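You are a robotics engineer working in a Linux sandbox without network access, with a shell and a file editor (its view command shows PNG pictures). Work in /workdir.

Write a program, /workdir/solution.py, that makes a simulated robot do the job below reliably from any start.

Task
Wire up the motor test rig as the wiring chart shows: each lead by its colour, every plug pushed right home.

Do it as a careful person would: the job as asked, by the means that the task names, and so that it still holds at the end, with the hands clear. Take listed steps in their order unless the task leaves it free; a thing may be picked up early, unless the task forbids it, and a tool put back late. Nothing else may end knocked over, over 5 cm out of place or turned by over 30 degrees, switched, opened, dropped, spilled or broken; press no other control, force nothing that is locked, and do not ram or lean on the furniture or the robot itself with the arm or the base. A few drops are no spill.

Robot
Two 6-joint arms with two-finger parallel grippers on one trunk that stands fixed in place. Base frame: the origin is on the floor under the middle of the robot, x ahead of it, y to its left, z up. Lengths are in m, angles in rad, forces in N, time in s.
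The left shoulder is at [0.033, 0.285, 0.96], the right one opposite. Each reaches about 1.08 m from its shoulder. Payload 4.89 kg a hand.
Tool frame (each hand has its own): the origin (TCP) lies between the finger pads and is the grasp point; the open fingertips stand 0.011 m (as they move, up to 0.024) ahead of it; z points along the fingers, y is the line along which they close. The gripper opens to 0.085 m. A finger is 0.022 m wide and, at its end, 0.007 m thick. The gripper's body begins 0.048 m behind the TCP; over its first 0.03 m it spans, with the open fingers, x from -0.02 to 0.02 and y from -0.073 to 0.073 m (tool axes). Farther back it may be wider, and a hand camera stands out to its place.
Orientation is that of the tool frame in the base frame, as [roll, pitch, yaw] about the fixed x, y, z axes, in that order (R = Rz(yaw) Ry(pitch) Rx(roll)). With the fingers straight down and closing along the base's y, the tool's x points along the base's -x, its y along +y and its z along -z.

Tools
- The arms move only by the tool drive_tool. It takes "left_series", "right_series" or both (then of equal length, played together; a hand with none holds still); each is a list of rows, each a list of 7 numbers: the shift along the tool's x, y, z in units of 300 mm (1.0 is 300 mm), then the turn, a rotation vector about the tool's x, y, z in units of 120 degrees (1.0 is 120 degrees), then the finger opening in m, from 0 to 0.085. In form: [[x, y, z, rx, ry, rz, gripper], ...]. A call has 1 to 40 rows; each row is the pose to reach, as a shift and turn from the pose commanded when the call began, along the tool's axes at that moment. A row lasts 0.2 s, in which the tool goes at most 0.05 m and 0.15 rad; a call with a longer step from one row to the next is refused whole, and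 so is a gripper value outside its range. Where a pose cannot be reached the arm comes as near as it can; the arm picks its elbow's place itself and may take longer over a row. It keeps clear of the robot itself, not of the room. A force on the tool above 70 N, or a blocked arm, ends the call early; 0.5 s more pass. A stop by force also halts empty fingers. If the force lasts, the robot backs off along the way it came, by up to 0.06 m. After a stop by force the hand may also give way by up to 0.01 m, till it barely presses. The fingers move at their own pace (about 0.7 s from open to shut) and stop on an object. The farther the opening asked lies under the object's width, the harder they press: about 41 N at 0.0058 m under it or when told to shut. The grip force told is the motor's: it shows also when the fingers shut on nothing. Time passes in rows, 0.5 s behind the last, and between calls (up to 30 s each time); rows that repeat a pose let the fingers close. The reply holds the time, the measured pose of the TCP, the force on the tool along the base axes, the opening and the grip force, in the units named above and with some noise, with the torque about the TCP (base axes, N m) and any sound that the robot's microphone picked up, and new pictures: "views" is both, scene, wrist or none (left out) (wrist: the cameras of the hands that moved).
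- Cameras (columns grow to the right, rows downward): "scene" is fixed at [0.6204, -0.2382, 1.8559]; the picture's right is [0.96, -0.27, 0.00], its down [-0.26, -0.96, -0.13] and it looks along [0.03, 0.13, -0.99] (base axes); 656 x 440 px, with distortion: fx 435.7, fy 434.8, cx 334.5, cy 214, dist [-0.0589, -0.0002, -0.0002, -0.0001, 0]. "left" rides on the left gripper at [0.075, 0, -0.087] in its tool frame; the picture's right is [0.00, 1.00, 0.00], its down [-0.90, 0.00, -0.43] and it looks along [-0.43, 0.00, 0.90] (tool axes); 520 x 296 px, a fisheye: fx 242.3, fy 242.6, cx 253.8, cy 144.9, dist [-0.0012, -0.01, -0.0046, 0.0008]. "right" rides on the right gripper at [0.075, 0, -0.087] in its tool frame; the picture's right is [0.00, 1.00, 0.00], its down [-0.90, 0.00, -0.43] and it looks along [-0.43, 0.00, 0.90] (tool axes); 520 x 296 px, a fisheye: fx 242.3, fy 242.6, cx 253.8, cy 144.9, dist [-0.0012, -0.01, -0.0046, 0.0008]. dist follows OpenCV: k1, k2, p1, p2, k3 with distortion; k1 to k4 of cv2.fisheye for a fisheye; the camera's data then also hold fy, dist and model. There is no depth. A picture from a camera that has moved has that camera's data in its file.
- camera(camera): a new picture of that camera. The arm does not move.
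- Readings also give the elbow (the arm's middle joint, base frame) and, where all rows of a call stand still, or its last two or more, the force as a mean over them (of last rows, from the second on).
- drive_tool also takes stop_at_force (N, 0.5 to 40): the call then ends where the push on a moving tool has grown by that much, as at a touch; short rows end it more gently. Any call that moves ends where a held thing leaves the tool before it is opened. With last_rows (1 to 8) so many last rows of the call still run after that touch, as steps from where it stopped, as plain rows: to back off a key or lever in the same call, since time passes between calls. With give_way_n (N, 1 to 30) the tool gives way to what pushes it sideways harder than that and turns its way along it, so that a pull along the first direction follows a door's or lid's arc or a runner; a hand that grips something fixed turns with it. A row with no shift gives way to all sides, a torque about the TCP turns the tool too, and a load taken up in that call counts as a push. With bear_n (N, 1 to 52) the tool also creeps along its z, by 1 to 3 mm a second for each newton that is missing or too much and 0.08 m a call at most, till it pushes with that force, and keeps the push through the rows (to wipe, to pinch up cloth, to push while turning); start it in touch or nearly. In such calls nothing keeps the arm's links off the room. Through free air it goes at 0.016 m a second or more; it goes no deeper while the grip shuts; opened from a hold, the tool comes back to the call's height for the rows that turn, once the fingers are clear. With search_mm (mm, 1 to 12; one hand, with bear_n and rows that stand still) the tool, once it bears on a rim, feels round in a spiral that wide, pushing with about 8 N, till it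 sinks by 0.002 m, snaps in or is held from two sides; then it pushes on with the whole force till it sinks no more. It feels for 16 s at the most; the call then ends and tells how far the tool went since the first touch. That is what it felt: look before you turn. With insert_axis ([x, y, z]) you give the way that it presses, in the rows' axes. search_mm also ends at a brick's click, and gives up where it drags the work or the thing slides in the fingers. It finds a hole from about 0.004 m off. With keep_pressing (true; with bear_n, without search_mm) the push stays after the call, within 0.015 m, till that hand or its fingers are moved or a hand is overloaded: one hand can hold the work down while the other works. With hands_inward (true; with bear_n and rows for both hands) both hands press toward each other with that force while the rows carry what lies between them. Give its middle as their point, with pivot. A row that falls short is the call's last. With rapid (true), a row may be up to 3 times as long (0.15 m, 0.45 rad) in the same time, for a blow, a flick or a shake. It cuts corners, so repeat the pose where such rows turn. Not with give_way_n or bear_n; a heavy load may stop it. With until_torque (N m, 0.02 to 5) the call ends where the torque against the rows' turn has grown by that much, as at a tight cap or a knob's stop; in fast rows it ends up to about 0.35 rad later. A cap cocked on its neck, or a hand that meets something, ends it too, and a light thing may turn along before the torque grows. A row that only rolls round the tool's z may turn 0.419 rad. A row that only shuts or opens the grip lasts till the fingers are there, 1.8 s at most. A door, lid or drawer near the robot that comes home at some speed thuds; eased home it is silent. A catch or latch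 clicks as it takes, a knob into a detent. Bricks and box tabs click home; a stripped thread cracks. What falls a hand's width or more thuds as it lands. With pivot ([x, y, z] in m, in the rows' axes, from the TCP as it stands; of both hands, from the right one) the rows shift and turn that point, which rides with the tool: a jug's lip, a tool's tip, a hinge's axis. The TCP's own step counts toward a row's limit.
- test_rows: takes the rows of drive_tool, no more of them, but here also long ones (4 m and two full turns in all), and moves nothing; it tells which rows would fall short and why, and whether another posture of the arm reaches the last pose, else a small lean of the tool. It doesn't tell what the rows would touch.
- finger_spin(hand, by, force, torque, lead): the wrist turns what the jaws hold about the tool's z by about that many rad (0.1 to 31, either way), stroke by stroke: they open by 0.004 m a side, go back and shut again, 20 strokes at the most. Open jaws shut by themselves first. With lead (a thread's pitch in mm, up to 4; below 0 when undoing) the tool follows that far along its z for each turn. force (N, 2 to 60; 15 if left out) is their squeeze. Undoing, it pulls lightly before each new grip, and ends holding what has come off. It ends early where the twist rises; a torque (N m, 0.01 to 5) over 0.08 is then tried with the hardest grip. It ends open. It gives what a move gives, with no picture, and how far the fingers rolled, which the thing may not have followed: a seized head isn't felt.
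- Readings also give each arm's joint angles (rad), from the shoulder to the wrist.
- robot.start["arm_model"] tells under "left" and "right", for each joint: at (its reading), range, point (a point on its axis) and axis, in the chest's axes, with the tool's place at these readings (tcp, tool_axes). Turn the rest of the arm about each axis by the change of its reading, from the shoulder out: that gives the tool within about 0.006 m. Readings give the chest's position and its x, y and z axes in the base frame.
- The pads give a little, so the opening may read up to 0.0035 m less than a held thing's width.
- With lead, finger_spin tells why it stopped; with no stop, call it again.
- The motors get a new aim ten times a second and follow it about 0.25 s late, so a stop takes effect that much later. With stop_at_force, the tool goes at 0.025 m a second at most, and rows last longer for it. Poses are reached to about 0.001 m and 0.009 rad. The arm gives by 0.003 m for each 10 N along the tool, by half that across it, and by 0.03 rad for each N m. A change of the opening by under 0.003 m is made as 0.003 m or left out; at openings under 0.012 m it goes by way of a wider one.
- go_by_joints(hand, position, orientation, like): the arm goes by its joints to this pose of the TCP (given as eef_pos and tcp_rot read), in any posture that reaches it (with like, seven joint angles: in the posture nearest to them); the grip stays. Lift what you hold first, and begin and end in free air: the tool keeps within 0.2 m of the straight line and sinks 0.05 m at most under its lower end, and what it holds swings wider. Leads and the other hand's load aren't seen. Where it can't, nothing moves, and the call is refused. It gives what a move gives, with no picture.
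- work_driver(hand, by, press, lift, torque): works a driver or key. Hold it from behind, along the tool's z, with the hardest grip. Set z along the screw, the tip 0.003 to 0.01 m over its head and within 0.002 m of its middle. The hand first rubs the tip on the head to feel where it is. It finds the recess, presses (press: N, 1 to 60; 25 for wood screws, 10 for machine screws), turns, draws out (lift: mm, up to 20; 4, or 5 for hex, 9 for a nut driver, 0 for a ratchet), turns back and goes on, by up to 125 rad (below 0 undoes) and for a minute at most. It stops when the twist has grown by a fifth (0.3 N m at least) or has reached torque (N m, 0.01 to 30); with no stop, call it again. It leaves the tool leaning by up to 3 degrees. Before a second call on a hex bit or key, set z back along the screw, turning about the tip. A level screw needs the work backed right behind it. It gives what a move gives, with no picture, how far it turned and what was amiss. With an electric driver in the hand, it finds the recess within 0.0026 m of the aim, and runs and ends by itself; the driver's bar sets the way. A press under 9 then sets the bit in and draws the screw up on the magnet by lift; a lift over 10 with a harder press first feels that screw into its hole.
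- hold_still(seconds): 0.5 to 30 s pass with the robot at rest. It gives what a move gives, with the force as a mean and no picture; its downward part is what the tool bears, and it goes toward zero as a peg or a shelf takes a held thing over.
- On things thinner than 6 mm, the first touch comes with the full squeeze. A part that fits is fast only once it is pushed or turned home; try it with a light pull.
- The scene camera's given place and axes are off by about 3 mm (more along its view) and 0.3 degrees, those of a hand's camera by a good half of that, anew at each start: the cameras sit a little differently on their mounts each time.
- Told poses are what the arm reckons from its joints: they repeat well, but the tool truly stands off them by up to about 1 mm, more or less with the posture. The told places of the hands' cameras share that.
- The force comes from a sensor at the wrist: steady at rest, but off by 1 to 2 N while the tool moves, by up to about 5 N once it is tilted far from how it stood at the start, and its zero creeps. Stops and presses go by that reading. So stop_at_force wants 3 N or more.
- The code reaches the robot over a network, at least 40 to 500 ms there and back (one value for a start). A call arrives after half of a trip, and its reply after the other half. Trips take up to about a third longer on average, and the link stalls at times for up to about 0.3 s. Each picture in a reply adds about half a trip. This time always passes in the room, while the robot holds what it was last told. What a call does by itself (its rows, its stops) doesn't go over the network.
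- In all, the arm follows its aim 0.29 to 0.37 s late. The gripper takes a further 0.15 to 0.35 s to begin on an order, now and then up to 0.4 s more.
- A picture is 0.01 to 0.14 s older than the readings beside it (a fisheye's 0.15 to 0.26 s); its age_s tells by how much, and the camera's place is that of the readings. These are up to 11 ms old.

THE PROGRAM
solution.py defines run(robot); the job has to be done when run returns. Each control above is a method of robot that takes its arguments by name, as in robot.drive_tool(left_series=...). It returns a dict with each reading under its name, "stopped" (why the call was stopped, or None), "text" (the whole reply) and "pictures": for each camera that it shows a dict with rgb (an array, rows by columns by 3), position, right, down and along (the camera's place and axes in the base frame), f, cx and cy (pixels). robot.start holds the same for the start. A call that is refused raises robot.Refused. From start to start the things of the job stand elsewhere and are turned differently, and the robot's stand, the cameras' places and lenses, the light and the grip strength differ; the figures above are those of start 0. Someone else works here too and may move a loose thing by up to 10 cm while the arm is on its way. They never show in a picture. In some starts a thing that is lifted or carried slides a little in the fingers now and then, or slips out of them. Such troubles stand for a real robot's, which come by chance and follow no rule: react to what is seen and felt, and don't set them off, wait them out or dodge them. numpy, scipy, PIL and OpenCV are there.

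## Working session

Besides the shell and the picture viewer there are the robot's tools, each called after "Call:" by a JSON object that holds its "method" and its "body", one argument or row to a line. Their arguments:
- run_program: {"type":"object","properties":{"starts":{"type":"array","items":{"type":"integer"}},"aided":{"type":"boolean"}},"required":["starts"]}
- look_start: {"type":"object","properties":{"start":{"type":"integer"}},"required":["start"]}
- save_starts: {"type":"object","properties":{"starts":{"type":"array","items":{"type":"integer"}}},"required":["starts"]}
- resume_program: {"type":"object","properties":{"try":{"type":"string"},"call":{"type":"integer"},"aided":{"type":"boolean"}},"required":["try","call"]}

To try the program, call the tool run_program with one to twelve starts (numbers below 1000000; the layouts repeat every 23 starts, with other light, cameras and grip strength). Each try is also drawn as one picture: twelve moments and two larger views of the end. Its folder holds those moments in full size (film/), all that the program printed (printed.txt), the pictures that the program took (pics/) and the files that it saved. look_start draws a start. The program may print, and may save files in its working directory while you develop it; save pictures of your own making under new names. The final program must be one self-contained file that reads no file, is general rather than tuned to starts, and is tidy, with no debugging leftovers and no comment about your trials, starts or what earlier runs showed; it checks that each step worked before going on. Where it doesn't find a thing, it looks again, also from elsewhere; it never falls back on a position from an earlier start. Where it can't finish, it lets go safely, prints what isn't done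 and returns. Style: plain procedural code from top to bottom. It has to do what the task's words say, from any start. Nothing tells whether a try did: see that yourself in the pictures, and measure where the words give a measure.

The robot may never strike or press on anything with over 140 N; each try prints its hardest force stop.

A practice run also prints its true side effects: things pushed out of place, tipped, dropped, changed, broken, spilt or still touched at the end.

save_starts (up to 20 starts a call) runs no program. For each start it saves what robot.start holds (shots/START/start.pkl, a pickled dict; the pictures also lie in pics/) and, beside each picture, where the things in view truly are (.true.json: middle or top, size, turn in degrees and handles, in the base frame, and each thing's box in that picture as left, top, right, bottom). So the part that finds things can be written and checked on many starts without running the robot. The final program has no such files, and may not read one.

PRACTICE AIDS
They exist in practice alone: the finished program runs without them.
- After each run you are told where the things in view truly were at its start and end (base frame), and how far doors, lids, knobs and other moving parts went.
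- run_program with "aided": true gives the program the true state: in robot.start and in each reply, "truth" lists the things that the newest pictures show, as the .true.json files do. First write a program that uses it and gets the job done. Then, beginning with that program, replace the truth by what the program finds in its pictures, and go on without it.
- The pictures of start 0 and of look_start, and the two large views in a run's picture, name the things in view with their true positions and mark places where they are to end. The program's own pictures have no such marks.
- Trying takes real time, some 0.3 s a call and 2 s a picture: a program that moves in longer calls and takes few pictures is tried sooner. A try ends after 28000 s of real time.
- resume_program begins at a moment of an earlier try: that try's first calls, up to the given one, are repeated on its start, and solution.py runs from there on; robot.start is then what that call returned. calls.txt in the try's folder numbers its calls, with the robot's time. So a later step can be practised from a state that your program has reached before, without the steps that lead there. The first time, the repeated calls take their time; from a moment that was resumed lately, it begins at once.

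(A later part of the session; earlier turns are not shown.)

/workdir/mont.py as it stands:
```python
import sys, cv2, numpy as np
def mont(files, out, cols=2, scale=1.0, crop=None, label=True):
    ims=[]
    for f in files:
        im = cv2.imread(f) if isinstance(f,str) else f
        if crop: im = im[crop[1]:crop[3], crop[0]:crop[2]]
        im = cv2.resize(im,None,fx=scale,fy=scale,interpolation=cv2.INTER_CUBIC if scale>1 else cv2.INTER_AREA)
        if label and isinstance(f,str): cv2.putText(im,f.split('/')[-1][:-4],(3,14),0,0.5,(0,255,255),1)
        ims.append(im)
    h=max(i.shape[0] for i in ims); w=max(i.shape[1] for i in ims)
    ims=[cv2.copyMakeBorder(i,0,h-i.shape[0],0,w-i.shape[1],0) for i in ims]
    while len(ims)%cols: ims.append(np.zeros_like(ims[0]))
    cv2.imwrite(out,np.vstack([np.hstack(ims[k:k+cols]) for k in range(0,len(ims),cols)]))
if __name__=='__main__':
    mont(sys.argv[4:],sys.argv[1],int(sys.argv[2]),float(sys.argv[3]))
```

```bash
cd /workdir && python3 brief.py '012_*'; cat odd.py; cat pv.py
```

```text
012_start118 L3 13 9g 3k 8k 5y 2r 1r 0y:reachT 0y 4g:cordsT 4g:cordsT 4g 6b 7b!p3S
012_start121 L6 10 9g 8k 5y 3k 0y 2r 1r!p3S 4g 6b 7b
012_start122 L7 30 5y 3k 0y:reachT 4g 6b 0y 2r 1r 9g:reachT 7b 9g:cords 9g:cords 8k:cords 8k:cords 8k:cords 9g:cords 9g:cords 9g:cords 8k:reach 8k:cords 8k:cords 8k:reach 9g:cords 9g:cords 9g:cords 8k:cords 8k:miss 8k:reach 9g:cords 9g:cords
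012_start123 L8 30 5y 4g 6b 3k:miss 3k:cordsT 3k:cordsT 9g:cordsT 7b 0y 2r 9g:cordsT 9g:cords 1r 9g:cordsT 9g:cordsT 8k:reach 8k:reachT 8k:reach 9g:cordsT 8k:cordsT 8k:cordsT 8k:cordsT 8k:cordsT 8k:cordsT 8k:cordsT 3k:reachT 3k 9g:cordsT 9ge 8k:miss
012_start124 L9 23 0y 9g 3k 8k 5y 2r 1r 7b:reachT 4g -- -- -- -- -- -- -- -- -- -- -- 7b:missT 6b 7b
012_start125 L10 15 8k 4g 6b:cordsT 6b:cordsT 6b:cordsT 3k 7b!p3 0y 2r 1r 6b:cordsT 9g:cordsT 9g 5y 6be
012_start128 L13 14 8k 5y 3k:reachT 3k 0y:reachT 1r 2r 0y:cordsT 0ye 4ge 6b 9ge 7b:cordsT 7b
012_start130 L15 11 6b 9g 8k 5y 3k 2r 0y:cordsT 1r 0y 4g 7b
012_start132 L17 12 3k 4g 6b 9g 8k 0y 5y:reachT 5y 2r 1r 7b:reachT 7b
012_start133 L18 13 9g 8k 5y 4g 3k:reachT 0y 2r 1r:reachT 1r 3k 6b:reachT 7b 6b
012_start135 L20 30 0y 2r 9g 8k 3k 5ye 1r 4ge 3k:reach 3k:reach 6b:cordsT 6b:cordsT 7b 3k:reach 3k:reach 3k:reach 6b 3k:reach -- 3k:reach 3k:reach -- 3k:reach 3k:reach -- 3k:reach 3k:reach 3k:reach 3k:reach 3k:reach
012_start136 L21 13 3k 4g:cordsT 6b 4g:cordsT 7b 9ge 4g 8k:reachT 8k 5y 0y 2r 1r
"""print the rounds of a run that did not end in a clean insertion"""
import sys,re,glob
for pat in sys.argv[1:]:
  for d in sorted(glob.glob(f'/workdir/runs/{pat}')):
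    t=open(d+'/log.txt').read(); R=re.split(r'^(?=ROUND)',t,flags=re.M)
    print('==',d.split('/')[-1],len(R)-1,'rounds', [l[:200] for l in R[0].split('\n') if l.startswith('chart')][-1][-40:] if 'chart' in R[0] else R[0][:200])
    for r in R[1:]:
        L=r.split('\n')
        stops=[l for l in L if l.startswith('      c') and 'stopped' in l and 'as much as was asked' not in l]
        main=r.split('inspect')[0]
        clean='take held' in r and main.count('push ')==2 and 'snap' in r and 'searched' not in r and not stops and 'Traceback' not in r
        if clean: continue
        out=[]
        for l in L:
            if l.startswith('ROUND'): out.append(re.sub(r' tries.*','',l).replace(' missing set()',''))
            elif l.startswith('      c'):
                if 'stopped' in l and not ('as much as' in l and 'push' in L[L.index(l)+1]): out.append('['+re.sub(r' +',' ',re.sub(r'r\[.*?\] ','',l))[:150]+']')
            elif l.strip() and 'inspect' not in l: out.append(re.sub(r' +',' ',l.replace('np.float64','')).strip()[:110])
        print(' | '.join(out))
import sys, pickle, cv2, numpy as np
from mont import mont
def load(run, n):
    return pickle.load(open(f'/workdir/runs/{run}/p{n:03d}.pkl','rb'))
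if __name__=='__main__':
    run=sys.argv[1]; cols=int(sys.argv[2]); sc=float(sys.argv[3])
    ims=[]
    for n in sys.argv[4:]:
        im=load(run,int(n))['rgb'][...,::-1].copy()
        cv2.putText(im,n,(3,14),0,0.5,(0,255,255),1); ims.append(im)
    mont(ims,'/workdir/tmp/pv.png',cols,sc)
```

```bash
cd /workdir && python3 odd.py 012_start122 | cut -c1-420 | head -24; ls runs/012_start122 | tail -8
```

```text
== 012_start122 30 rounds 'yellow', 'blue', 'black', 'green'): 1})
ROUND 2 | socket 0 yellow [0.782 0.112 0.747 0.897 0. ] | take blocked [] | tug left 0.0 [0.706 0.061 0.747 0.24 0. ] [ 0.611 0.116 0.747 -0.26 0. ] after [0.702 0.124 0.747 0.397 0. ] - | tug right 0.0 [ 0.662 -0.049 0.747 -1.245 0. ] [ 0.662 -0.099 0.747 -1.245 0. ] after [0.782 0.062 0.747 0.897 | [ c60 t97.4 r [ 0.661 -0.047 0.764] e[0.2 0. 2.7] F[ 1. -0. 1.] w0.0255 stopped in row 9 (right hand): the force on th
ROUND 8 | socket 9 green [ 0.81 -0.172 0.747 -0.714 0. ] | take blocked [] | tug right 0.0 [ 0.708 -0.146 0.747 0.161 0. ] [ 0.639 -0.186 0.747 0.161 0. ] after [ 0.74 -0.212 0.747 -0.714 | tug right 0.0 [ 0.657 -0.08 0.747 1.49 0. ] [ 0.636 -0.003 0.747 1.49 0. ] after [ 0.789 -0.095 0.747 -0.714 0 | [ c166 t303.9 r [ 0.657 -0.082 0.764] e[0.6 0.5 2.3] F[ 0. -0. 1.] w0.0259 stopped in row 7 (right hand): the force o
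ROUND 10 | socket 9 green [ 0.793 -0.139 0.747 -0.449 0. ] | p065 high r green [ 0.795 -0.137 0.746 -0.489 -0.002] ov 0.92 err [ 2.6 -0.3 -0.6 -1. -7.1] | way None 472 | take blocked [0.6] | tug right 0.0 [ 0.701 -0.119 0.747 0.114 0. ] [ 0.623 -0.197 0.747 0.563 0. ] after [ 0.715 -0.175 0.747 0. 0.
ROUND 11 | socket 9 green [ 0.793 -0.141 0.747 -0.486 0. ] | p069 high r green [ 0.795 -0.137 0.747 -0.487 -0.002] ov 0.93 err [ 2.1 -0.2 -0.3 -0.9 -7.1] | way None 557 | take blocked [0.6] | tug right 0.0 [ 0.698 -0.12 0.747 0.17 0. ] [ 0.643 -0.215 0.747 0.657 0. ] after [ 0.737 -0.189 0.747 0. 0. ]
ROUND 12 | socket 8 black [ 0.768 -0.107 0.747 -0.381 0. ] | p073 high r black [ 0.77 -0.103 0.747 -0.155 -0. ] ov 0.79 err [-0.9 -1.2 0. 1.1 -0. ] | way None 782 | take blocked [0.25, 0.45, 0.1, 0.6] | tug right 0.0 [ 0.704 -0.099 0.747 0.244 0. ] [ 0.676 -0.206 0.747 0.625 0. ] after [ 0.737 -0.189 0.747 0. 0.
ROUND 13 | socket 8 black [ 0.771 -0.104 0.747 -0.176 0. ] | p077 high r black [ 0.771 -0.103 0.747 -0.168 -0.003] ov 0.79 err [ 0.2 -0.9 -0.3 0.4 -0.2] | way None 765 | take blocked [0.25, 0.45, 0.1, 0.6] | tug right 0.0 [ 0.689 -0.104 0.747 0.262 0. ] [ 0.66 -0.211 0.747 0.438 0. ] after [ 0.742 -0.196 0.747 0. 0. 
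ROUND 14 | socket 8 black [ 0.774 -0.103 0.747 -0.187 0. ] | p081 high r black [ 0.771 -0.103 0.747 -0.153 -0.002] ov 0.78 err [-0.3 -1. 0.1 1.3 -0.1] | way None 676 | take blocked [0.25, 0.45, 0.1, 0.6] | tug right 0.0 [ 0.69 -0.105 0.747 0.22 0. ] [ 0.661 -0.211 0.747 0.407 0. ] after [ 0.743 -0.194 0.747 0. 0. ]
ROUND 15 | socket 9 green [ 0.792 -0.139 0.747 -0.451 0. ] | p085 high r green [ 0.795 -0.137 0.746 -0.488 -0.001] ov 0.92 err [ 2.4 -0.1 -0.7 -0.9 -7. ] | way None 460 | take blocked [0.6] | tug right 0.0 [ 0.697 -0.119 0.747 0.018 0. ] [ 0.642 -0.215 0.747 0.469 0. ] after [ 0.736 -0.191 0.747 0. 0.
ROUND 16 | socket 9 green [ 0.793 -0.139 0.747 -0.448 0. ] | p089 high r green [ 0.795 -0.137 0.746 -0.488 -0.003] ov 0.93 err [ 2.3 -0.4 -0.7 -0.9 -7.1] | way None 475 | take blocked [0.6] | tug right 0.0 [ 0.689 -0.121 0.747 -0.073 0. ] [ 0.634 -0.216 0.747 0.375 0. ] after [ 0.736 -0.188 0.747 0. 0
ROUND 17 | socket 9 green [ 0.793 -0.141 0.747 -0.485 0. ] | p093 high r green [ 0.795 -0.138 0.746 -0.487 -0.003] ov 0.93 err [ 2.6 -0.5 -0.6 -0.9 -7.2] | way None 496 | take blocked [0.6] | tug right 0.0 [ 0.688 -0.119 0.747 -0.016 0. ] [ 0.633 -0.214 0.747 0.469 0. ] after [ 0.736 -0.185 0.747 0. 0
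ROUND 18 | socket 8 black [ 0.765 -0.107 0.747 2.668 0. ] | take blocked []
ROUND 19 | socket 8 black [ 0.772 -0.105 0.747 -0.182 0. ] | p099 high r black [ 0.771 -0.103 0.747 -0.169 -0.004] ov 0.80 err [ 0.3 -0.8 -0.4 0.3 -0.2] | way None 748 | take blocked [0.25, 0.45, 0.1, 0.6] | tug right 0.0 [ 0.679 -0.107 0.747 0.193 0. ] [ 0.622 -0.164 0.747 0.193 0. ] after [ 0.715 -0.162 0.747 -0.18
ROUND 20 | socket 8 black [ 0.774 -0.104 0.747 -0.187 0. ] | p103 high r black [ 0.771 -0.103 0.747 -0.155 -0.002] ov 0.76 err [ 0. -1. -0.3 1.1 -0.1] | way None 692 | take blocked [0.25, 0.45, 0.1, 0.6] | tug right 0.0 [ 0.681 -0.107 0.747 0.157 0. ] [ 0.641 -0.177 0.747 0.157 0. ] after [ 0.734 -0.173 0.747 -0.18
ROUND 21 | socket 8 black [ 0.765 -0.107 0.747 2.678 0. ] | take blocked []
ROUND 22 | socket 9 green [ 0.793 -0.14 0.747 -0.455 0. ] | p109 high r green [ 0.795 -0.138 0.746 -0.491 -0.003] ov 0.93 err [ 2.6 -0.7 -0.7 -1.2 -7.2] | way None 469 | take blocked [0.6] | tug right 0.0 [ 0.699 -0.118 0.747 0.107 0. ] [ 0.621 -0.196 0.747 0.107 0. ] after [ 0.715 -0.217 0.747 -0.45
ROUND 23 | socket 9 green [ 0.793 -0.141 0.747 -0.487 0. ] | p113 high r green [ 0.795 -0.138 0.746 -0.486 -0.003] ov 0.94 err [ 2.5 -0.6 -0.6 -0.8 -7.1] | way None 525 | take blocked [0.6] | tug right 0.0 [ 0.681 -0.117 0.747 -0.112 0. ] [ 0.624 -0.174 0.747 -0.112 0. ] after [ 0.736 -0.197 0.747 -0.
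ROUND 24 | socket 9 green [ 0.792 -0.139 0.747 -0.456 0. ] | p117 high r green [ 0.795 -0.138 0.746 -0.487 -0.003] ov 0.93 err [ 2.6 -0.5 -0.6 -0.9 -7.2] | way None 474 | take blocked [0.6] | tug right 0.0 [ 0.677 -0.118 0.747 -0.08 0. ] [ 0.62 -0.175 0.747 -0.08 0. ] after [ 0.736 -0.196 0.747 -0.456
ROUND 25 | socket 8 black [ 0.772 -0.105 0.747 -0.178 0. ] | p121 high r black [ 0.771 -0.104 0.747 -0.165 -0.002] ov 0.78 err [ 0.4 -1. -0.3 0.5 -0.1] | way None 757 | take blocked [0.25, 0.45, 0.1, 0.6] | tug right 0.0 [ 0.688 -0.103 0.747 0.291 0. ] [ 0.659 -0.209 0.747 0.291 0. ] after [ 0.743 -0.211 0.747 -0.17
ROUND 26 | socket 8 black [ 0.76 -0.104 0.747 -0.215 0. ] | p125 high r black [ 0.769 -0.103 0.748 -0.154 0.002] ov 0.78 err [-2.2 -0.5 0.7 1.2 0.1] | take missed [0.25, 0.45, 0.1, 0.6] | tug right 0.0 [ 0.686 -0.103 0.747 0.285 0. ] [ 0.658 -0.209 0.747 0.5 0. ] after [ 0.73 -0.194 0.747 0. 0. ] 
ROUND 27 | socket 8 black [ 0.765 -0.107 0.747 2.663 0. ] | take blocked []
ROUND 28 | socket 9 green [ 0.793 -0.14 0.747 -0.446 0. ] | p131 high r green [ 0.795 -0.137 0.746 -0.49 -0.002] ov 0.92 err [ 2.6 -0.1 -0.7 -1.1 -7.1] | way None 521 | take blocked [0.6] | tug right 0.0 [ 0.69 -0.119 0.747 0.054 0. ] [ 0.634 -0.175 0.747 0.054 0. ] after [ 0.736 -0.196 0.747 -0.446
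ROUND 29 | socket 9 green [ 0.793 -0.141 0.747 -0.487 0. ] | p135 high r green [ 0.795 -0.137 0.747 -0.486 0.001] ov 0.93 err [ 2.5 -0.2 -0.2 -0.8 -6.9] | way None 517 | take blocked [0.6] | tug right 0.0 [ 0.684 -0.118 0.747 -0.143 0. ] [ 0.615 -0.158 0.747 -0.143 0. ] after [ 0.724 -0.181 0.747 -0. | real time 894
p132.pkl
p133.pkl
p134.pkl
p135.pkl
p136.pkl
pics
printed.txt
solution.py
```

View /workdir/runs/012_start122/film.png

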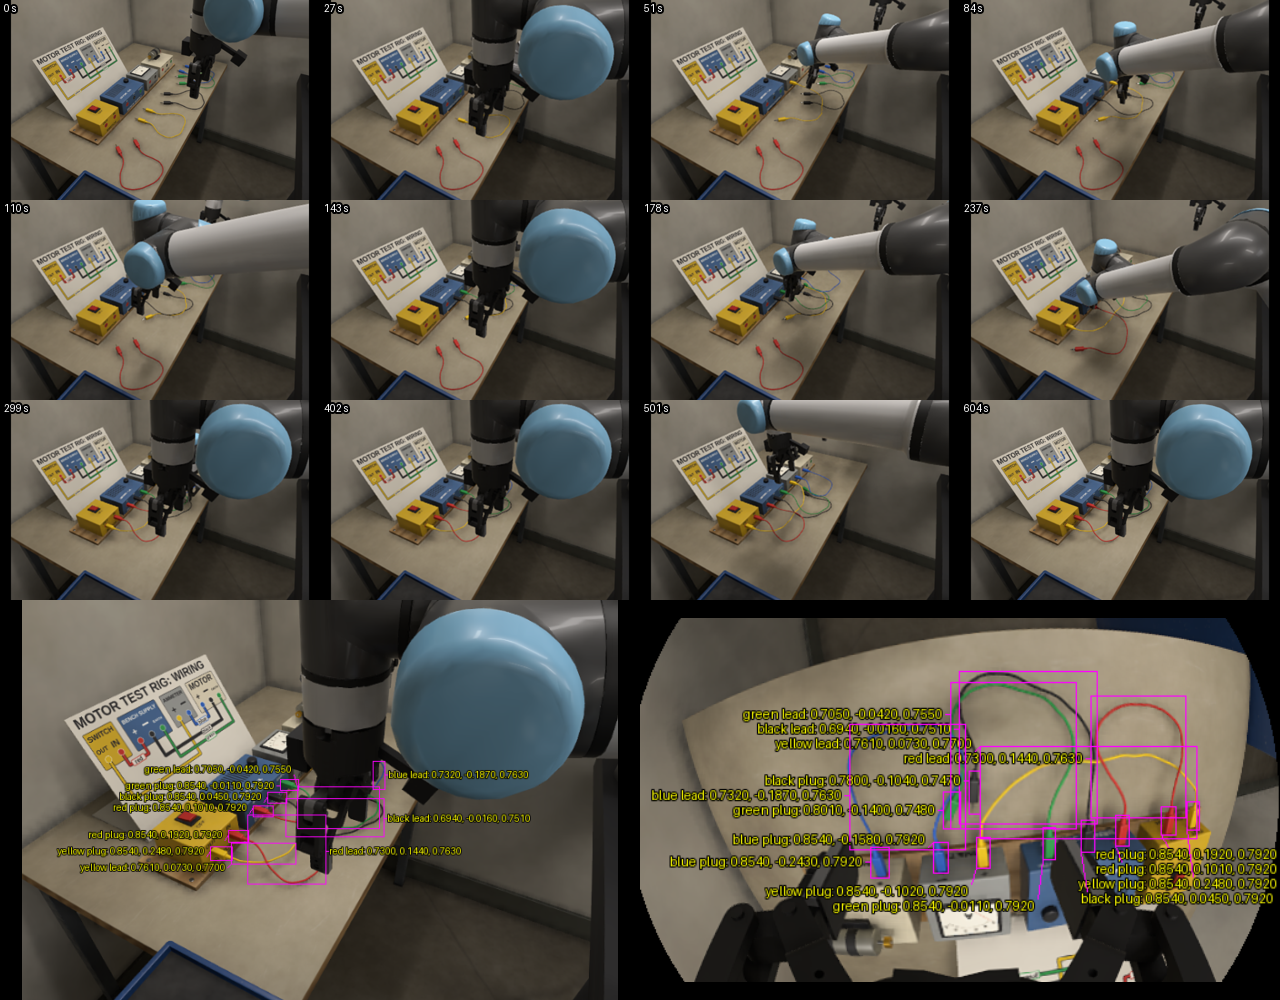

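```bash
cd /workdir && python3 pv.py 012_start122 2 1.5 71 72 73 74 65 66; cat off.py; cat t35.py | head -60
```

```text
"""offline helpers: load saved pictures into the form look() gives"""
import pickle, importlib.util, numpy as np, cv2, glob, types
def code():
    src=''.join(open(f).read() for f in sorted(glob.glob('/workdir/src/[a-y]_*.py')))
    m=types.ModuleType('S'); exec(compile(src,'S','exec'),m.__dict__); return m
S=code()
def load(run,n):
    pic=pickle.load(open(f'/workdir/runs/{run}/p{n:03d}.pkl','rb'))
    return prep(pic)
def prep(pic):
    rgb=pic['rgb'].astype(np.float32)+4
    rows,columns=rgb.shape[:2]
    pic['log']=np.log(rgb/np.median(rgb[:int(0.57*rows),columns//6:-columns//6].reshape(-1,3),axis=0))
    pic['clear']=S.past_the_fingers(pic)
    return pic
def truths(pic,colour=None):
    out=[]
    for t in pic['truth']:
        if t['name'].endswith('plug') and (colour is None or t['name'].startswith(colour)):
            yaw=np.radians(t.get('yaw',0)+90)
            out.append((t['name'].split()[0],np.r_[np.array(t['centre'])-0.009*S.axes_of(yaw)[:,0],S.wrap(yaw),0],t))
    return out
def zoom(pic,p,r=45,k=6):
    u,v=S.project(pic,p).round().astype(int)
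    im=cv2.copyMakeBorder(pic['rgb'][...,::-1].copy(),200,200,200,200,0)[v-r+200:v+r+200,u-r+200:u+r+200]
    return cv2.resize(im,None,fx=k,fy=k,interpolation=cv2.INTER_CUBIC),(lambda uv:((uv-[u-r,v-r]+0.5)*k).round().astype(np.int32))
def draw(im,f,pic,plug,col=(255,0,255)):
    A=S.axes_of(*plug[3:])
    for part in (S.BODY,S.SLEEVE):
        cv2.polylines(im,[cv2.convexHull(f(S.project(pic,plug[:3]+part@A.T)))],True,col,1)
    cv2.polylines(im,[f(S.project(pic,plug[:3]+np.outer([.016,.036],A[:,0])))],False,col,1)
def old(s,name,hand):
    import data
    from scipy.spatial.transform import Rotation
    d=data.survey(s,name); pic=dict(d['pictures'][hand])
    u,_,vt=np.linalg.svd([pic['right'],pic['down'],pic['along']]); pic['axes']=u@vt
    pic['tool']=np.array(d[hand+'_eef_pos']),Rotation.from_euler('xyz',d[hand+'_tcp_rot']).as_matrix(); pic['width']=d[hand+'_gripper_width']
    pic['position']=np.array(pic['position'])
    return prep(pic)
RIGS=pickle.load(open('/workdir/rigs.pkl','rb'))
from t34 import *
pics=[load('011_start95',n) for n in (69,70)]; pics=[S.hide(p,p['rig'],p['plugged']) for p in pics]; w=world(pics[0])
for c in ('blue','green','black'): print(c,np.round(S.cord_ends(w,pics,c),3))
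print([p.round(3) for c,p,_ in truths(pics[1],'blue')])
e=S.cord_ends(w,pics,'blue')[0]; print(S.plan_tug(w,7,e,pics,False) is not None,notes[-1])
```

View /workdir/tmp/pv.png

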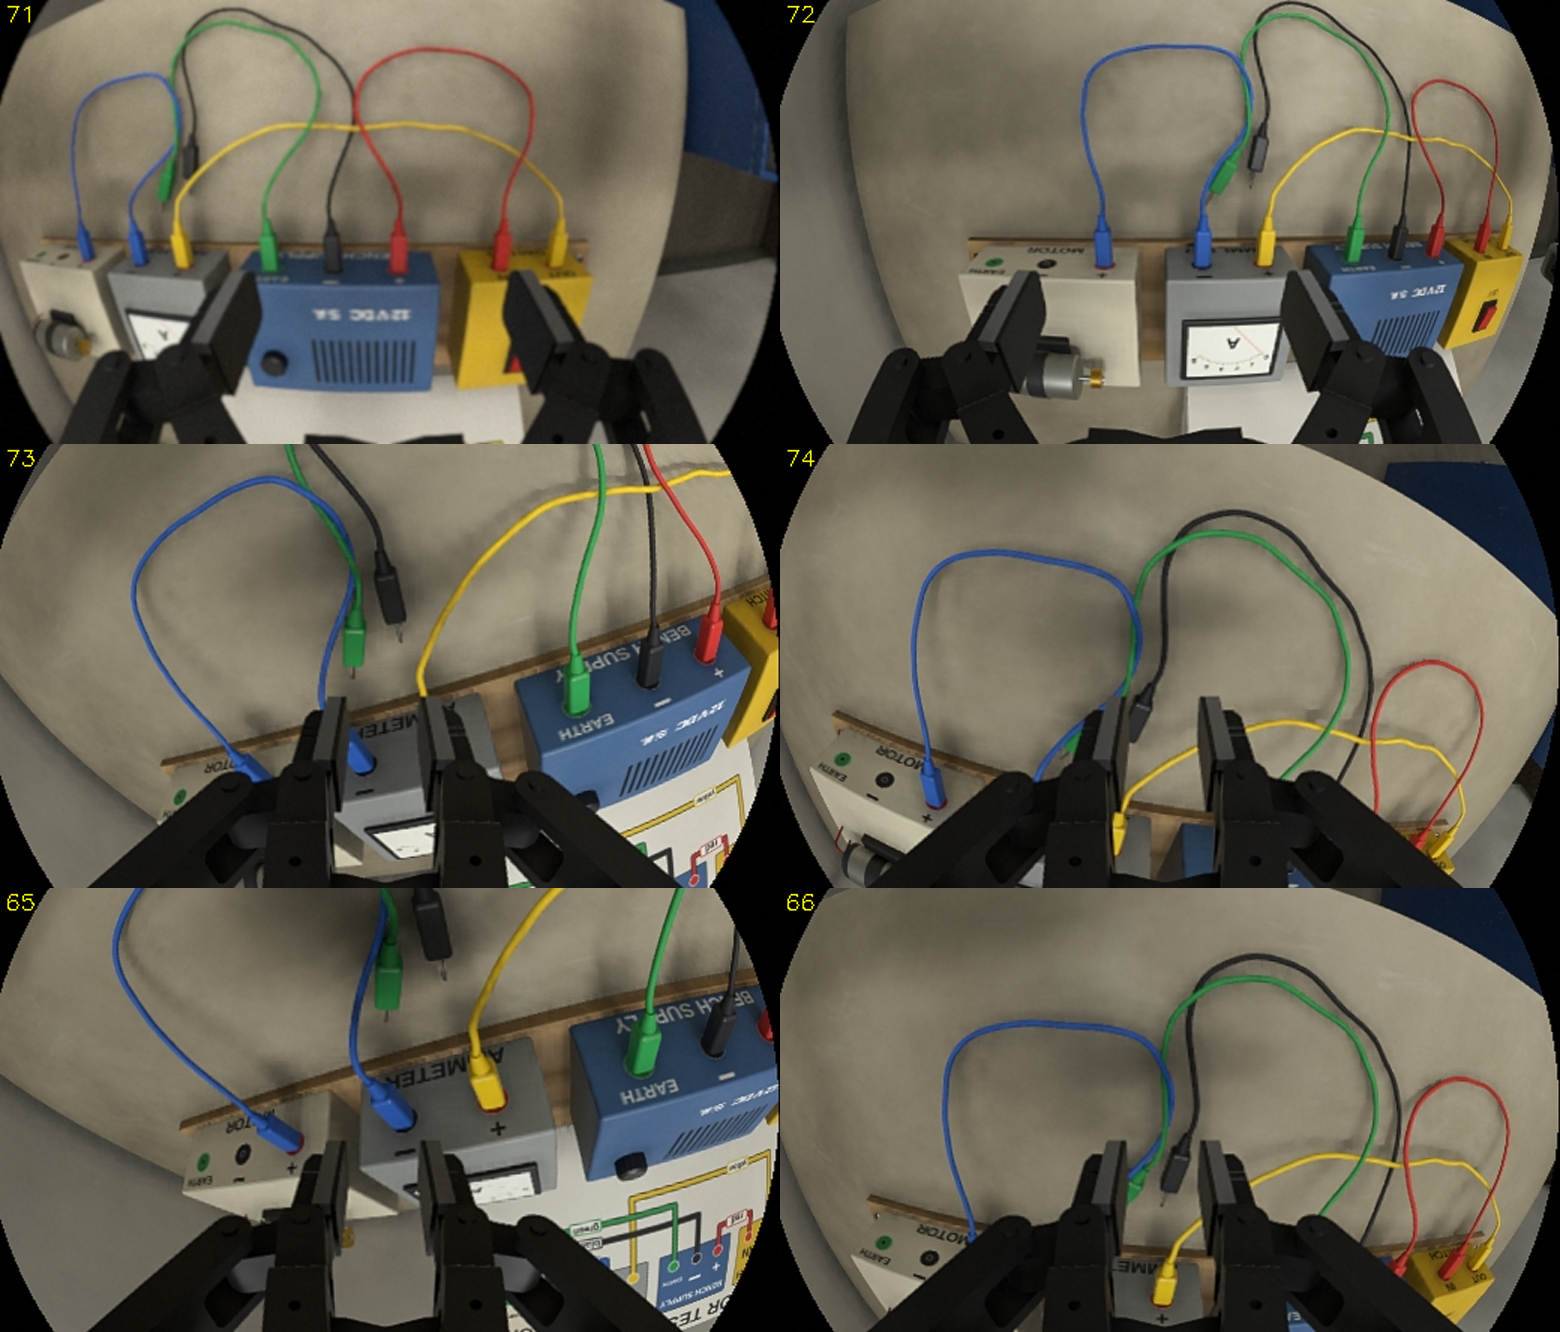

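```bash
cd /workdir && python3 - <<'E'
import re
for run in ('012_start123','012_start135'):
    t=open(f'runs/{run}/log.txt').read(); R=re.split(r'^(?=ROUND)',t,flags=re.M)
    print(run)
    for r in R[1:]:
        L=r.split('\n')
        s=' | '.join(re.sub(r' +',' ',l.replace('np.float64','')).strip()[:95] for l in L if l.startswith(('socket','way','cord','push','searched')) or 'high' in l and 0 or 'gap' in l or 'inspect' in l or "'pop'" in l)
        p=re.findall(r'p(\d\d\d) ',r)
        tg=[l for l in L if l.startswith('tug')]
        print(L[0].split()[1],p[:1],s[:260], re.sub(r' +',' ',tg[-1])[:130] if tg else '')
E
```

```text
012_start123
0 ['011'] socket 5 yellow [ 0.78 -0.002 0.747 0.365 0. ] | way (0.25, (0.0)) 0 | push 0.007 10 True depth 5.9 [-3.5 -0.1 -4.1] set() | push 0.0306 28 True depth 23.5 [-25.6 -2.3 1.7] {'snap'} | p014 gap 9.696441906014222e-05 r yellow [ 0.844 -0.152 0.792 -0.002 0. ] ov  
1 ['017'] socket 4 green [ 0.723 -0.228 0.747 0.155 0. ] | way (0.25, (0.0)) 0 | push 0.007 10 True depth 6.8 [-1.7 -0.6 -1.3] {'snap'} | push 0.0306 28 False depth 21.5 [-0.4 -0.3 -0.2] {'snap'} | p020 gap -0.0001895159847485478 r green [ 0.844 -0.061 0.792 -0.002 0. ] 
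2 ['023'] socket 6 blue [ 0.793 -0.368 0.747 -0.394 0. ] | way (0.25, (0.0)) 0 | push 0.007 10 True depth 6.2 [-3.7 -0.5 -0.3] {'snap'} | push 0.0306 28 True depth 21.7 [-28.8 -3.2 4.2] {'snap'} | p026 gap -0.0002753895326344166 r blue [ 0.844 -0.208 0.792 -0.002 0. ] o 
3 ['029'] socket 3 black [ 0.881 0.413 0.747 -1.418 0. ] 
4 ['032'] socket 3 black [ 0.786 -0.139 0.747 0.273 0. ] | way None 646 | cord 0.0032 tug right 0.0 [ 0.612 -0.106 0.747 1.055 0. ] [ 0.612 -0.216 0.747 0.78 0. ] after [ 0.77 -0.294 0.747 -0.001 0. ] -0.034 51
5 ['036'] socket 3 black [ 0.77 -0.127 0.747 0.661 0. ] | way None 523 | cord 0.0032 tug right 0.0 [ 0.643 -0.244 0.747 0.192 0. ] [ 0.607 -0.208 0.747 0.192 0. ] after [ 0.735 -0.092 0.747 0.661 0. ] -0.005 51
6 ['040'] socket 9 green [ 0.785 -0.179 0.747 -0.202 0. ] | way None 879 | cord 0.0029 tug right 0.0 [ 0.641 -0.182 0.747 -0.952 0. ] [ 0.616 -0.139 0.747 -0.751 0. ] after [ 0.756 -0.107 0.747 -0.001 0. ] -0.046 51
7 ['044'] socket 7 blue [ 0.749 -0.386 0.747 -0.771 0. ] | way (0.25, (0.0)) 0 | push 0.007 10 True depth 6.8 [-2.1 -0.7 -2.1] {'snap'} | push 0.0306 28 False depth 21.8 [ 0.9 -0.1 -0.3] {'snap'} | p047 gap -0.0006114062401125948 r blue [ 0.844 -0.293 0.792 -0.002 0. ]  
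8 ['050'] socket 0 yellow [0.759 0.064 0.747 0.772 0. ] | way (0.25, (0.0)) 0 | push 0.007 10 True depth 5.5 [-4.6 2.3 0.6] {'snap'} | push 0.0306 28 True depth 22.8 [-29.1 3.8 4. ] {'snap'} | p053 gap -0.00045501948175338813 l yellow [ 0.845 0.197 0.791 -0. 0. ] ov 0.0 
9 ['056'] socket 2 red [ 0.704 0.214 0.747 -0.527 0. ] | way (0.25, (0.0)) 0 | push 0.007 10 True depth 6.2 [-4.6 2.7 0.6] {'snap'} | push 0.0306 28 True depth 22.2 [-29. 5.4 3.6] {'snap'} | p059 gap -0.00016877465019904392 l red [ 0.845 0.05 0.791 -0. 0. ] ov 0.00 err  
10 ['062'] socket 9 green [ 0.761 -0.168 0.747 -0.111 0. ] | way None 527 | cord 0.0032 tug right 0.0 [ 0.618 -0.137 0.747 -1.424 0. ] [ 0.618 -0.087 0.747 -1.424 0. ] after [ 0.761 -0.118 0.747 -0.111 0. ] -0.071 51
11 ['066'] socket 9 green [ 0.768 -0.16 0.747 -0.25 0. ] | way None 529 tug right 0.0 [ 0.666 -0.143 0.747 -0.25 0. ] [ 0.626 -0.213 0.747 -0.25 0. ] after [ 0.728 -0.229 0.747 -0.25 0. ] -0.001 51
12 ['070'] socket 1 red [0.745 0.267 0.747 0.871 0. ] | way (0.25, (0.0)) 0 | push 0.007 10 True depth 6.2 [-3.9 1.1 -0.3] {'snap'} | push 0.0306 28 True depth 23.0 [-26.1 4. 2.2] {'snap'} | p073 gap -0.0005470149465070205 l red [ 0.845 0.141 0.791 -0. 0. ] ov 0.00 err [ 
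13 ['076'] socket 9 green [ 0.767 -0.16 0.747 -0.259 0. ] | way None 574 | cord 0.0032 tug right 0.0 [ 0.629 -0.064 0.747 1.226 0. ] [ 0.629 -0.014 0.747 1.226 0. ] after [ 0.767 -0.11 0.747 -0.259 0. ] -0.085 51
14 ['080'] socket 9 green [ 0.751 -0.159 0.747 0.242 0. ] | way None 395 | cord 0.0032 tug right 0.0 [ 0.648 -0.181 0.747 -0.008 0. ] [ 0.628 -0.258 0.747 -0.008 0. ] after [ 0.73 -0.236 0.747 0.242 0. ] 0.008 51
15 [] socket 8 black [ 0.851 -0.299 0.747 -1.552 0. ] 
16 [] socket 8 black [ 0.794 -0.13 0.747 -0.9 0. ] | cord 0.0032 tug left 0.0 [0.666 0.004 0.747 0.068 0. ] [ 0.609 -0.053 0.747 0.068 0. ] after [ 0.737 -0.187 0.747 -0.9 0. ] -0.043 51
17 [] socket 8 black [ 0.847 -0.16 0.747 2.09 0. ] 
18 ['091'] socket 9 green [ 0.731 -0.153 0.747 0.567 0. ] | way None 414 | cord 0.0032 tug right 0.0 [ 0.638 -0.217 0.747 0.066 0. ] [ 0.638 -0.267 0.747 -0.434 0. ] after [ 0.751 -0.255 0.747 0.067 0. ] 0.009 51
19 ['095'] socket 8 black [ 0.775 -0.127 0.747 -0.32 0. ] | way None 627 | cord 0.0032 tug right 0.0 [ 0.675 -0.122 0.747 0.274 0. ] [ 0.62 -0.217 0.747 0.274 0. ] after [ 0.72 -0.222 0.747 -0.32 0. ] 0.019 51
20 ['099'] socket 8 black [ 0.707 -0.143 0.747 -0.188 0. ] | way None 469 | cord 0.0032 tug right 0.0 [ 0.594 -0.137 0.747 -0.407 0. ] [ 0.607 -0.088 0.747 -0.221 0. ] after [ 0.719 -0.073 0.747 -0.001 0. ] -0.032 51
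21 ['103'] socket 8 black [ 0.712 -0.133 0.747 -0.743 0. ] | way None 455 | cord 0.0032 tug right 0.0 [ 0.62 -0.092 0.747 -0.149 0. ] [ 0.607 -0.14 0.747 0.351 0. ] after [ 0.708 -0.132 0.747 -0.243 0. ] -0.003 51
22 ['107'] socket 8 black [ 0.707 -0.137 0.747 -0.316 0. ] | way None 498 | cord 0.0032 tug right 0.0 [ 0.629 -0.016 0.747 0.17 0. ] [0.665 0.019 0.747 0.17 0. ] after [ 0.743 -0.102 0.747 -0.316 0. ] -0.032 51
23 ['111'] socket 8 black [ 0.709 -0.13 0.747 -0.623 0. ] | way None 444 | cord 0.0032 tug right 0.0 [ 0.625 -0.09 0.747 -0.186 0. ] [ 0.612 -0.139 0.747 0.314 0. ] after [ 0.705 -0.133 0.747 -0.123 0. ] 0.002 51
24 ['115'] socket 8 black [ 0.707 -0.136 0.747 -0.267 0. ] | way None 389 | cord 0.0032 tug right 0.0 [ 0.579 -0.065 0.747 1.156 0. ] [ 0.615 -0.03 0.747 1.422 0. ] after [ 0.757 -0.065 0.747 -0.001 0. ] -0.038 51
25 [] socket 3 black [ 0.784 -0.125 0.747 -0.836 0. ] | cord 0.0032 tug left 0.0 [0.652 0.016 0.747 0.227 0. ] [0.609 0.041 0.747 0.227 0. ] after [ 0.741 -0.1 0.747 -0.836 0. ] -0.018 51
26 ['122'] socket 3 black [ 0.708 -0.104 0.747 -0.72 0. ] | way (0.25, (0.0)) 321 | push 0.007 10 True depth 5.5 [-3.1 -2.8 0.3] {'snap'} | push 0.0306 28 True depth 22.4 [-29.1 -6.2 2.4] {'snap'} | p125 gap -0.0028099318579003513 r black [ 0.844 -0.005 0.792 -0.002 0. ] 
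27 ['128'] socket 9 green [ 0.743 -0.15 0.747 0.361 0. ] | way None 365 | cord 0.0032 tug right 0.0 [ 0.627 -0.186 0.747 -0.483 0. ] [ 0.614 -0.234 0.747 -0.845 0. ] after [ 0.735 -0.242 0.747 -0.001 0. ] 0.029 51
28 ['132'] socket 9 green [ 0.728 -0.167 0.747 0.539 0. ] | way (0.25, (0.02)) 219 | push 0.007 10 True depth 6.3 [-2. -2.3 -0.5] {'snap'} | push 0.0306 28 True depth 22.0 [-28.7 -3. 1.8] {'snap'} | p135 gap -0.0016085906096126711 r green [ 0.844 -0.401 0.792 -0.002 0. ] 
29 ['138'] socket 8 black [ 0.764 -0.106 0.747 -1.151 0. ] 
012_start135
0 ['011'] socket 0 yellow [0.715 0.098 0.748 0.413 0. ] | way (0.25, (0.0)) 0 | push 0.007 10 True depth 6.7 [-2.4 1.8 0.9] set() | push 0.0306 28 False depth 20.0 [-4.5 -0.2 2.8] {'snap'} | p014 gap -0.0012350316090446144 l yellow [0.843 0.248 0.794 0.001 0. ] ov 0.00  
1 ['017'] socket 2 red [0.766 0.213 0.748 0.09 0. ] | way (0.25, (0.0)) 73 | push 0.007 10 True depth 6.4 [-3.5 0.5 0.1] {'snap'} | push 0.0306 28 False depth 18.6 [-4.1 -0.5 1.2] {'snap'} | p020 gap -0.0010531861949950143 l red [0.843 0.101 0.794 0.001 0. ] ov 0.00 err 
2 ['023'] socket 9 green [ 0.757 -0.291 0.748 -0.135 0. ] | way (0.25, (0.0)) 0 | push 0.007 10 True depth 6.1 [-3.7 1.9 0.6] {'snap'} | push 0.0306 28 False depth 20.3 [-5.1 -1.2 2.1] {'snap'} | p026 gap -0.0014332947180986898 r green [ 0.843 -0.351 0.792 -0.002 0. ] o 
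3 ['029'] socket 8 black [ 0.8 -0.141 0.748 -0.47 0. ] | way (0.25, (0.0)) 0 | push 0.007 10 True depth 6.2 [-3.5 0.2 0.2] {'snap'} | push 0.0306 28 False depth 19.4 [-3.2 0.7 1. ] {'snap'} | p032 gap -0.0025617844617934135 r black [ 0.843 -0.297 0.792 -0.002 0. ] ov 0. 
4 ['035'] socket 3 black [ 0.825 -0.067 0.748 -0.332 0. ] | way (0.25, (0.0)) 429 | push 0.007 10 True depth 7.0 [-0.1 -0.1 -0.5] {'snap'} | push 0.0306 28 False depth 7.0 [-3.8 -0.1 2.4] set() | p038 gap None l black [0.843 0.045 0.794 0.001 0. ] ov 0.00 err [ 5.5 -24. 
5 ['041'] socket 5 yellow [ 0.758 -0.057 0.748 -1.143 0. ] | way (0.25, (0.012)) 137 | push 0.007 10 True depth 6.2 [-5.1 -0.7 1.4] set() | push 0.0306 28 False depth 18.7 [-6.6 -1.6 2.3] {'snap'} | p044 gap 0.0005286852192479333 r yellow [ 0.844 -0.102 0.792 -0.002 0.  
6 ['047'] socket 1 red [0.761 0.283 0.748 0.565 0. ] | way (0.25, (0.0)) 0 | push 0.007 10 True depth 6.0 [-2.9 1. 0.4] {'snap'} | push 0.0306 28 False depth 18.7 [-4.3 0.5 0.6] {'snap'} | p050 gap -0.0011466479312543312 l red [0.843 0.192 0.794 0.001 0. ] ov 0.00 err [ 
7 ['053'] socket 4 green [ 0.763 -0.222 0.748 -0.003 0. ] | way (0.25, (0.004)) 113 | push 0.007 10 True depth 6.0 [-4. -0.3 -0.2] {'snap'} | push 0.0306 28 False depth 19.1 [-6.5 -1.4 0.7] {'snap'} | p056 gap -0.00020561212788256997 r green [ 0.844 -0.011 0.792 -0.002  
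8 [] socket 3 black [0.833 0.047 0.748 0.856 0. ] tug right 0.0 [ 0.734 -0.051 0.748 1.043 0. ] [ 0.639 -0.106 0.748 1.043 0. ] after [ 0.737 -0.008 0.748 0.856 0. ] -0.03 51
9 [] socket 3 black [0.832 0.047 0.748 1.255 0. ] tug right 0.0 [ 0.743 -0.038 0.748 0.88 0. ] [ 0.647 -0.093 0.748 0.88 0. ] after [ 0.736 -0.008 0.748 1.255 0. ] -0.026 51
10 ['065'] socket 6 blue [ 0.764 -0.357 0.748 -1.072 0. ] | way None 202 | cord 0.002 tug right 0.0 [ 0.691 -0.229 0.748 0.085 0. ] [ 0.613 -0.152 0.748 0.085 0. ] after [ 0.686 -0.28 0.748 -1.072 0. ] -0.007 51
11 ['069'] socket 6 blue [ 0.739 -0.241 0.748 -0.492 0. ] | way None 720 | cord 0.0029 tug right 0.0 [ 0.686 -0.203 0.748 -0.961 0. ] [ 0.617 -0.243 0.748 -0.469 0. ] after [ 0.681 -0.251 0.748 -0.001 0. ] 0.023 51
12 ['073'] socket 7 blue [ 0.691 -0.383 0.748 -0.606 0. ] | way (0.25, (0.0)) 0 | push 0.007 10 True depth 5.7 [-2.3 1. -1.6] {'snap'} | push 0.0306 28 False depth 20.3 [-3.5 2. -1. ] {'snap'} | p076 gap -0.0008381173457452304 r blue [ 0.843 -0.243 0.792 -0.002 0. ] ov 0 
13 [] socket 3 black [0.833 0.043 0.748 1.028 0. ] tug right 0.0 [ 0.739 -0.048 0.748 0.903 0. ] [ 0.644 -0.103 0.748 0.903 0. ] after [ 0.737 -0.012 0.748 1.028 0. ] -0.034 51
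14 [] socket 3 black [0.831 0.043 0.748 1.247 0. ] tug right 0.0 [ 0.736 -0.052 0.748 0.966 0. ] [ 0.641 -0.107 0.748 0.966 0. ] after [ 0.736 -0.012 0.748 1.247 0. ] -0.028 51
15 [] socket 3 black [0.832 0.043 0.748 0.994 0. ] tug right 0.0 [ 0.732 -0.058 0.748 1.025 0. ] [ 0.654 -0.136 0.748 1.025 0. ] after [ 0.754 -0.035 0.748 0.994 0. ] -0.023 51
16 ['088'] socket 6 blue [ 0.69 -0.243 0.748 -0.114 0. ] | way (0.25, (0.0)) 225 | push 0.007 10 True depth 6.6 [-3.4 0.6 0.1] {'snap'} | push 0.0306 28 False depth 19.5 [-6.2 -1.4 2.8] {'snap'} | p091 gap -0.0009475673493101883 r blue [ 0.843 -0.158 0.792 -0.002 0. ] ov 
17 [] socket 3 black [0.832 0.043 0.748 1.033 0. ] tug right 0.0 [ 0.733 -0.057 0.748 1.033 0. ] [ 0.664 -0.097 0.748 1.033 0. ] after [0.763 0.003 0.748 1.033 0. ] -0.022 51
18 []  
19 [] socket 3 black [0.833 0.044 0.748 0.984 0. ] tug right 0.0 [ 0.728 -0.066 0.748 1.14 0. ] [ 0.659 -0.106 0.748 1.14 0. ] after [0.763 0.004 0.748 0.984 0. ] -0.023 51
20 [] socket 3 black [0.832 0.043 0.748 1.03 0. ] tug right 0.0 [ 0.733 -0.056 0.748 1.061 0. ] [ 0.655 -0.134 0.748 1.061 0. ] after [ 0.755 -0.035 0.748 1.03 0. ] -0.026 51
21 []  
22 [] socket 3 black [0.832 0.043 0.748 0.991 0. ] tug right 0.0 [ 0.732 -0.058 0.748 1.053 0. ] [ 0.663 -0.098 0.748 1.053 0. ] after [0.763 0.003 0.748 0.991 0. ] -0.023 51
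23 [] socket 3 black [0.832 0.042 0.748 1.038 0. ] tug right 0.0 [ 0.739 -0.049 0.748 0.913 0. ] [ 0.67 -0.089 0.748 0.913 0. ] after [0.763 0.002 0.748 1.038 0. ] -0.037 51
24 []  
25 [] socket 3 black [0.832 0.043 0.748 0.996 0. ] tug right 0.0 [ 0.738 -0.05 0.748 0.933 0. ] [ 0.643 -0.105 0.748 0.933 0. ] after [ 0.737 -0.012 0.748 0.996 0. ] -0.018 51
26 [] socket 3 black [0.833 0.042 0.748 1.017 0. ] tug right 0.0 [ 0.729 -0.065 0.748 1.142 0. ] [ 0.66 -0.105 0.748 1.142 0. ] after [0.764 0.002 0.748 1.017 0. ] -0.026 51
27 [] socket 3 black [0.83 0.042 0.748 1.286 0. ] tug right 0.0 [ 0.735 -0.052 0.748 0.973 0. ] [ 0.64 -0.107 0.748 0.973 0. ] after [ 0.735 -0.013 0.748 1.286 0. ] -0.029 51
28 [] socket 3 black [0.832 0.044 0.748 0.991 0. ] tug right 0.0 [ 0.728 -0.066 0.748 1.178 0. ] [ 0.658 -0.106 0.748 1.178 0. ] after [0.763 0.004 0.748 0.991 0. ] -0.023 51
29 [] socket 3 black [0.833 0.043 0.748 1.015 0. ] tug right 0.0 [ 0.74 -0.048 0.748 0.921 0. ] [ 0.671 -0.088 0.748 0.921 0. ] after [0.763 0.003 0.748 1.015 0. ] -0.034 51
```

```bash
cd /workdir && awk '/^ROUND 4 /,/^ROUND 5 /' runs/012_start135/log.txt | cut -c1-260; python3 pv.py 012_start135 2 1.5 35 36 37 38 39 59
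```

```text
ROUND 4 missing {6} tries {0: 1, 2: 1, 9: 1, 8: 1}
socket 3 black [ 0.825 -0.067  0.748 -0.332  0.   ]
      c84 t147.7 l [ 0.818 -0.064  0.869] e[ 1.3  0.5 -0.3] r[-3. -4.  4.] F[ 1. -0. -0.] w0.0260 r [ 0.529 -0.35   1.068] e[-1.2  2.  -3. ] r[-6. -3.  1.] F[0. 0. 0.] w0.0852 
      c85 t149.0 l [ 0.817 -0.065  0.87 ] e[0.1 0.  0.5] r[ 5. -2. -5.] F[ 0.  0. -0.] w0.0260 
  p035 high l black [ 0.825 -0.066  0.749 -0.351 -0.001] ov 0.80 err [-1.3  0.3  1.5  0.9 -6. ]
way (0.25, np.float64(0.0)) 429
      c87 t151.3 l [ 0.817 -0.064  0.79 ] e[ 0.2 -0.4  0.5] r[-2. -2. -2.] F[0. 0. 0.] w0.0260 
      c88 t153.8 l [ 0.817 -0.064  0.77 ] e[ 0.  -0.4  1.3] r[-2. -2. -2.] F[ 1. -1.  2.] w0.0260 
  p036 down l black [ 0.826 -0.066  0.749 -0.429  0.002] ov 0.71 err [ -1.    0.8   2.8  -3.6 -16.9]
off [ 0.0015  0.0008 -0.    ] 0
      c90 t155.9 l [ 0.817 -0.063  0.77 ] e[-0.1 -0.1  0.3] r[-2. -2. -2.] F[ 0. -1.  0.] w0.0140 
free 20 0.003
      c91 t158.7 l [ 0.789 -0.059  0.772] e[-0.5 -0.7  0.3] r[-2. -2. -2.] F[ 1. -0. -0.] w0.0140 
take held [0.25, 0.45, 0.6]
      c92 t169.9 l [0.804 0.045 0.815] e[ 0.4 -0.1  0.4] r[ 1.  3. -0.] F[ 0. -0. -0.] w0.0140 
  p037 front l black [ 0.818  0.047  0.794  0.111 -0.005] ov 0.66 err [  4.6   3.3   1.8   6.4 -10.3] held-err [  0.5   0.7   1.9   0.  -10.2]
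      c94 t173.3 l [0.819 0.045 0.815] e[ 0.3 -0.   0.5] r[ 1.  3. -0.] F[-0. -0. -1.] w0.0140 
push 0.007 10 True depth 7.0 [-0.1 -0.1 -0.5] {'snap'}
      c95 t175.7 l [0.819 0.044 0.815] e[-23.   -0.4   1. ] r[ 0. 16.  3.] F[-4. -0.  2.] w0.0140 stopped in row 8 (left hand): the force on the tool changed by as much as was asked; the c
push 0.0306 28 False depth 7.0 [-3.8 -0.1  2.4] set()
      c96 t177.6 l [0.819 0.045 0.815] e[-0.1  0.1 -0.2] r[0. 0. 0.] F[ 0. -0. -0.] w0.0256 
      c97 t179.4 l [0.819 0.044 0.875] e[ 0.1  0.  -0.3] r[  0. -18.  -9.] F[ 0. -0. -0.] w0.0256 
  p038 gap None l black [0.843 0.045 0.794 0.001 0.   ] ov 0.00 err [  5.5 -24.6  46.3 -34.9  -2. ]
      c99 t181.1 l [0.819 0.044 0.875] e[ 0.2  0.  -0.5] r[  0. -18.  -9.] F[ 0. -0. -1.] w0.0256 
      c100 t182.4 l [0.819 0.044 0.875] e[ 0.2  0.  -0.5] r[  0. -18.  -9.] F[ 0. -0. -1.] w0.0256 
      c101 t185.2 l [0.66  0.249 0.978] e[-0.4  0.9 -3. ] r[ -2. -16.  -3.] F[-0.  0. -0.] w0.0852 r [ 0.659 -0.35   0.979] e[-1.1  1.7 -2.6] r[-4. -2. -0.] F[-1. -0.  0.] w0.0852 
ROUND 5 missing set() tries {0: 1, 2: 1, 9: 1, 8: 1, 3: 1}
```

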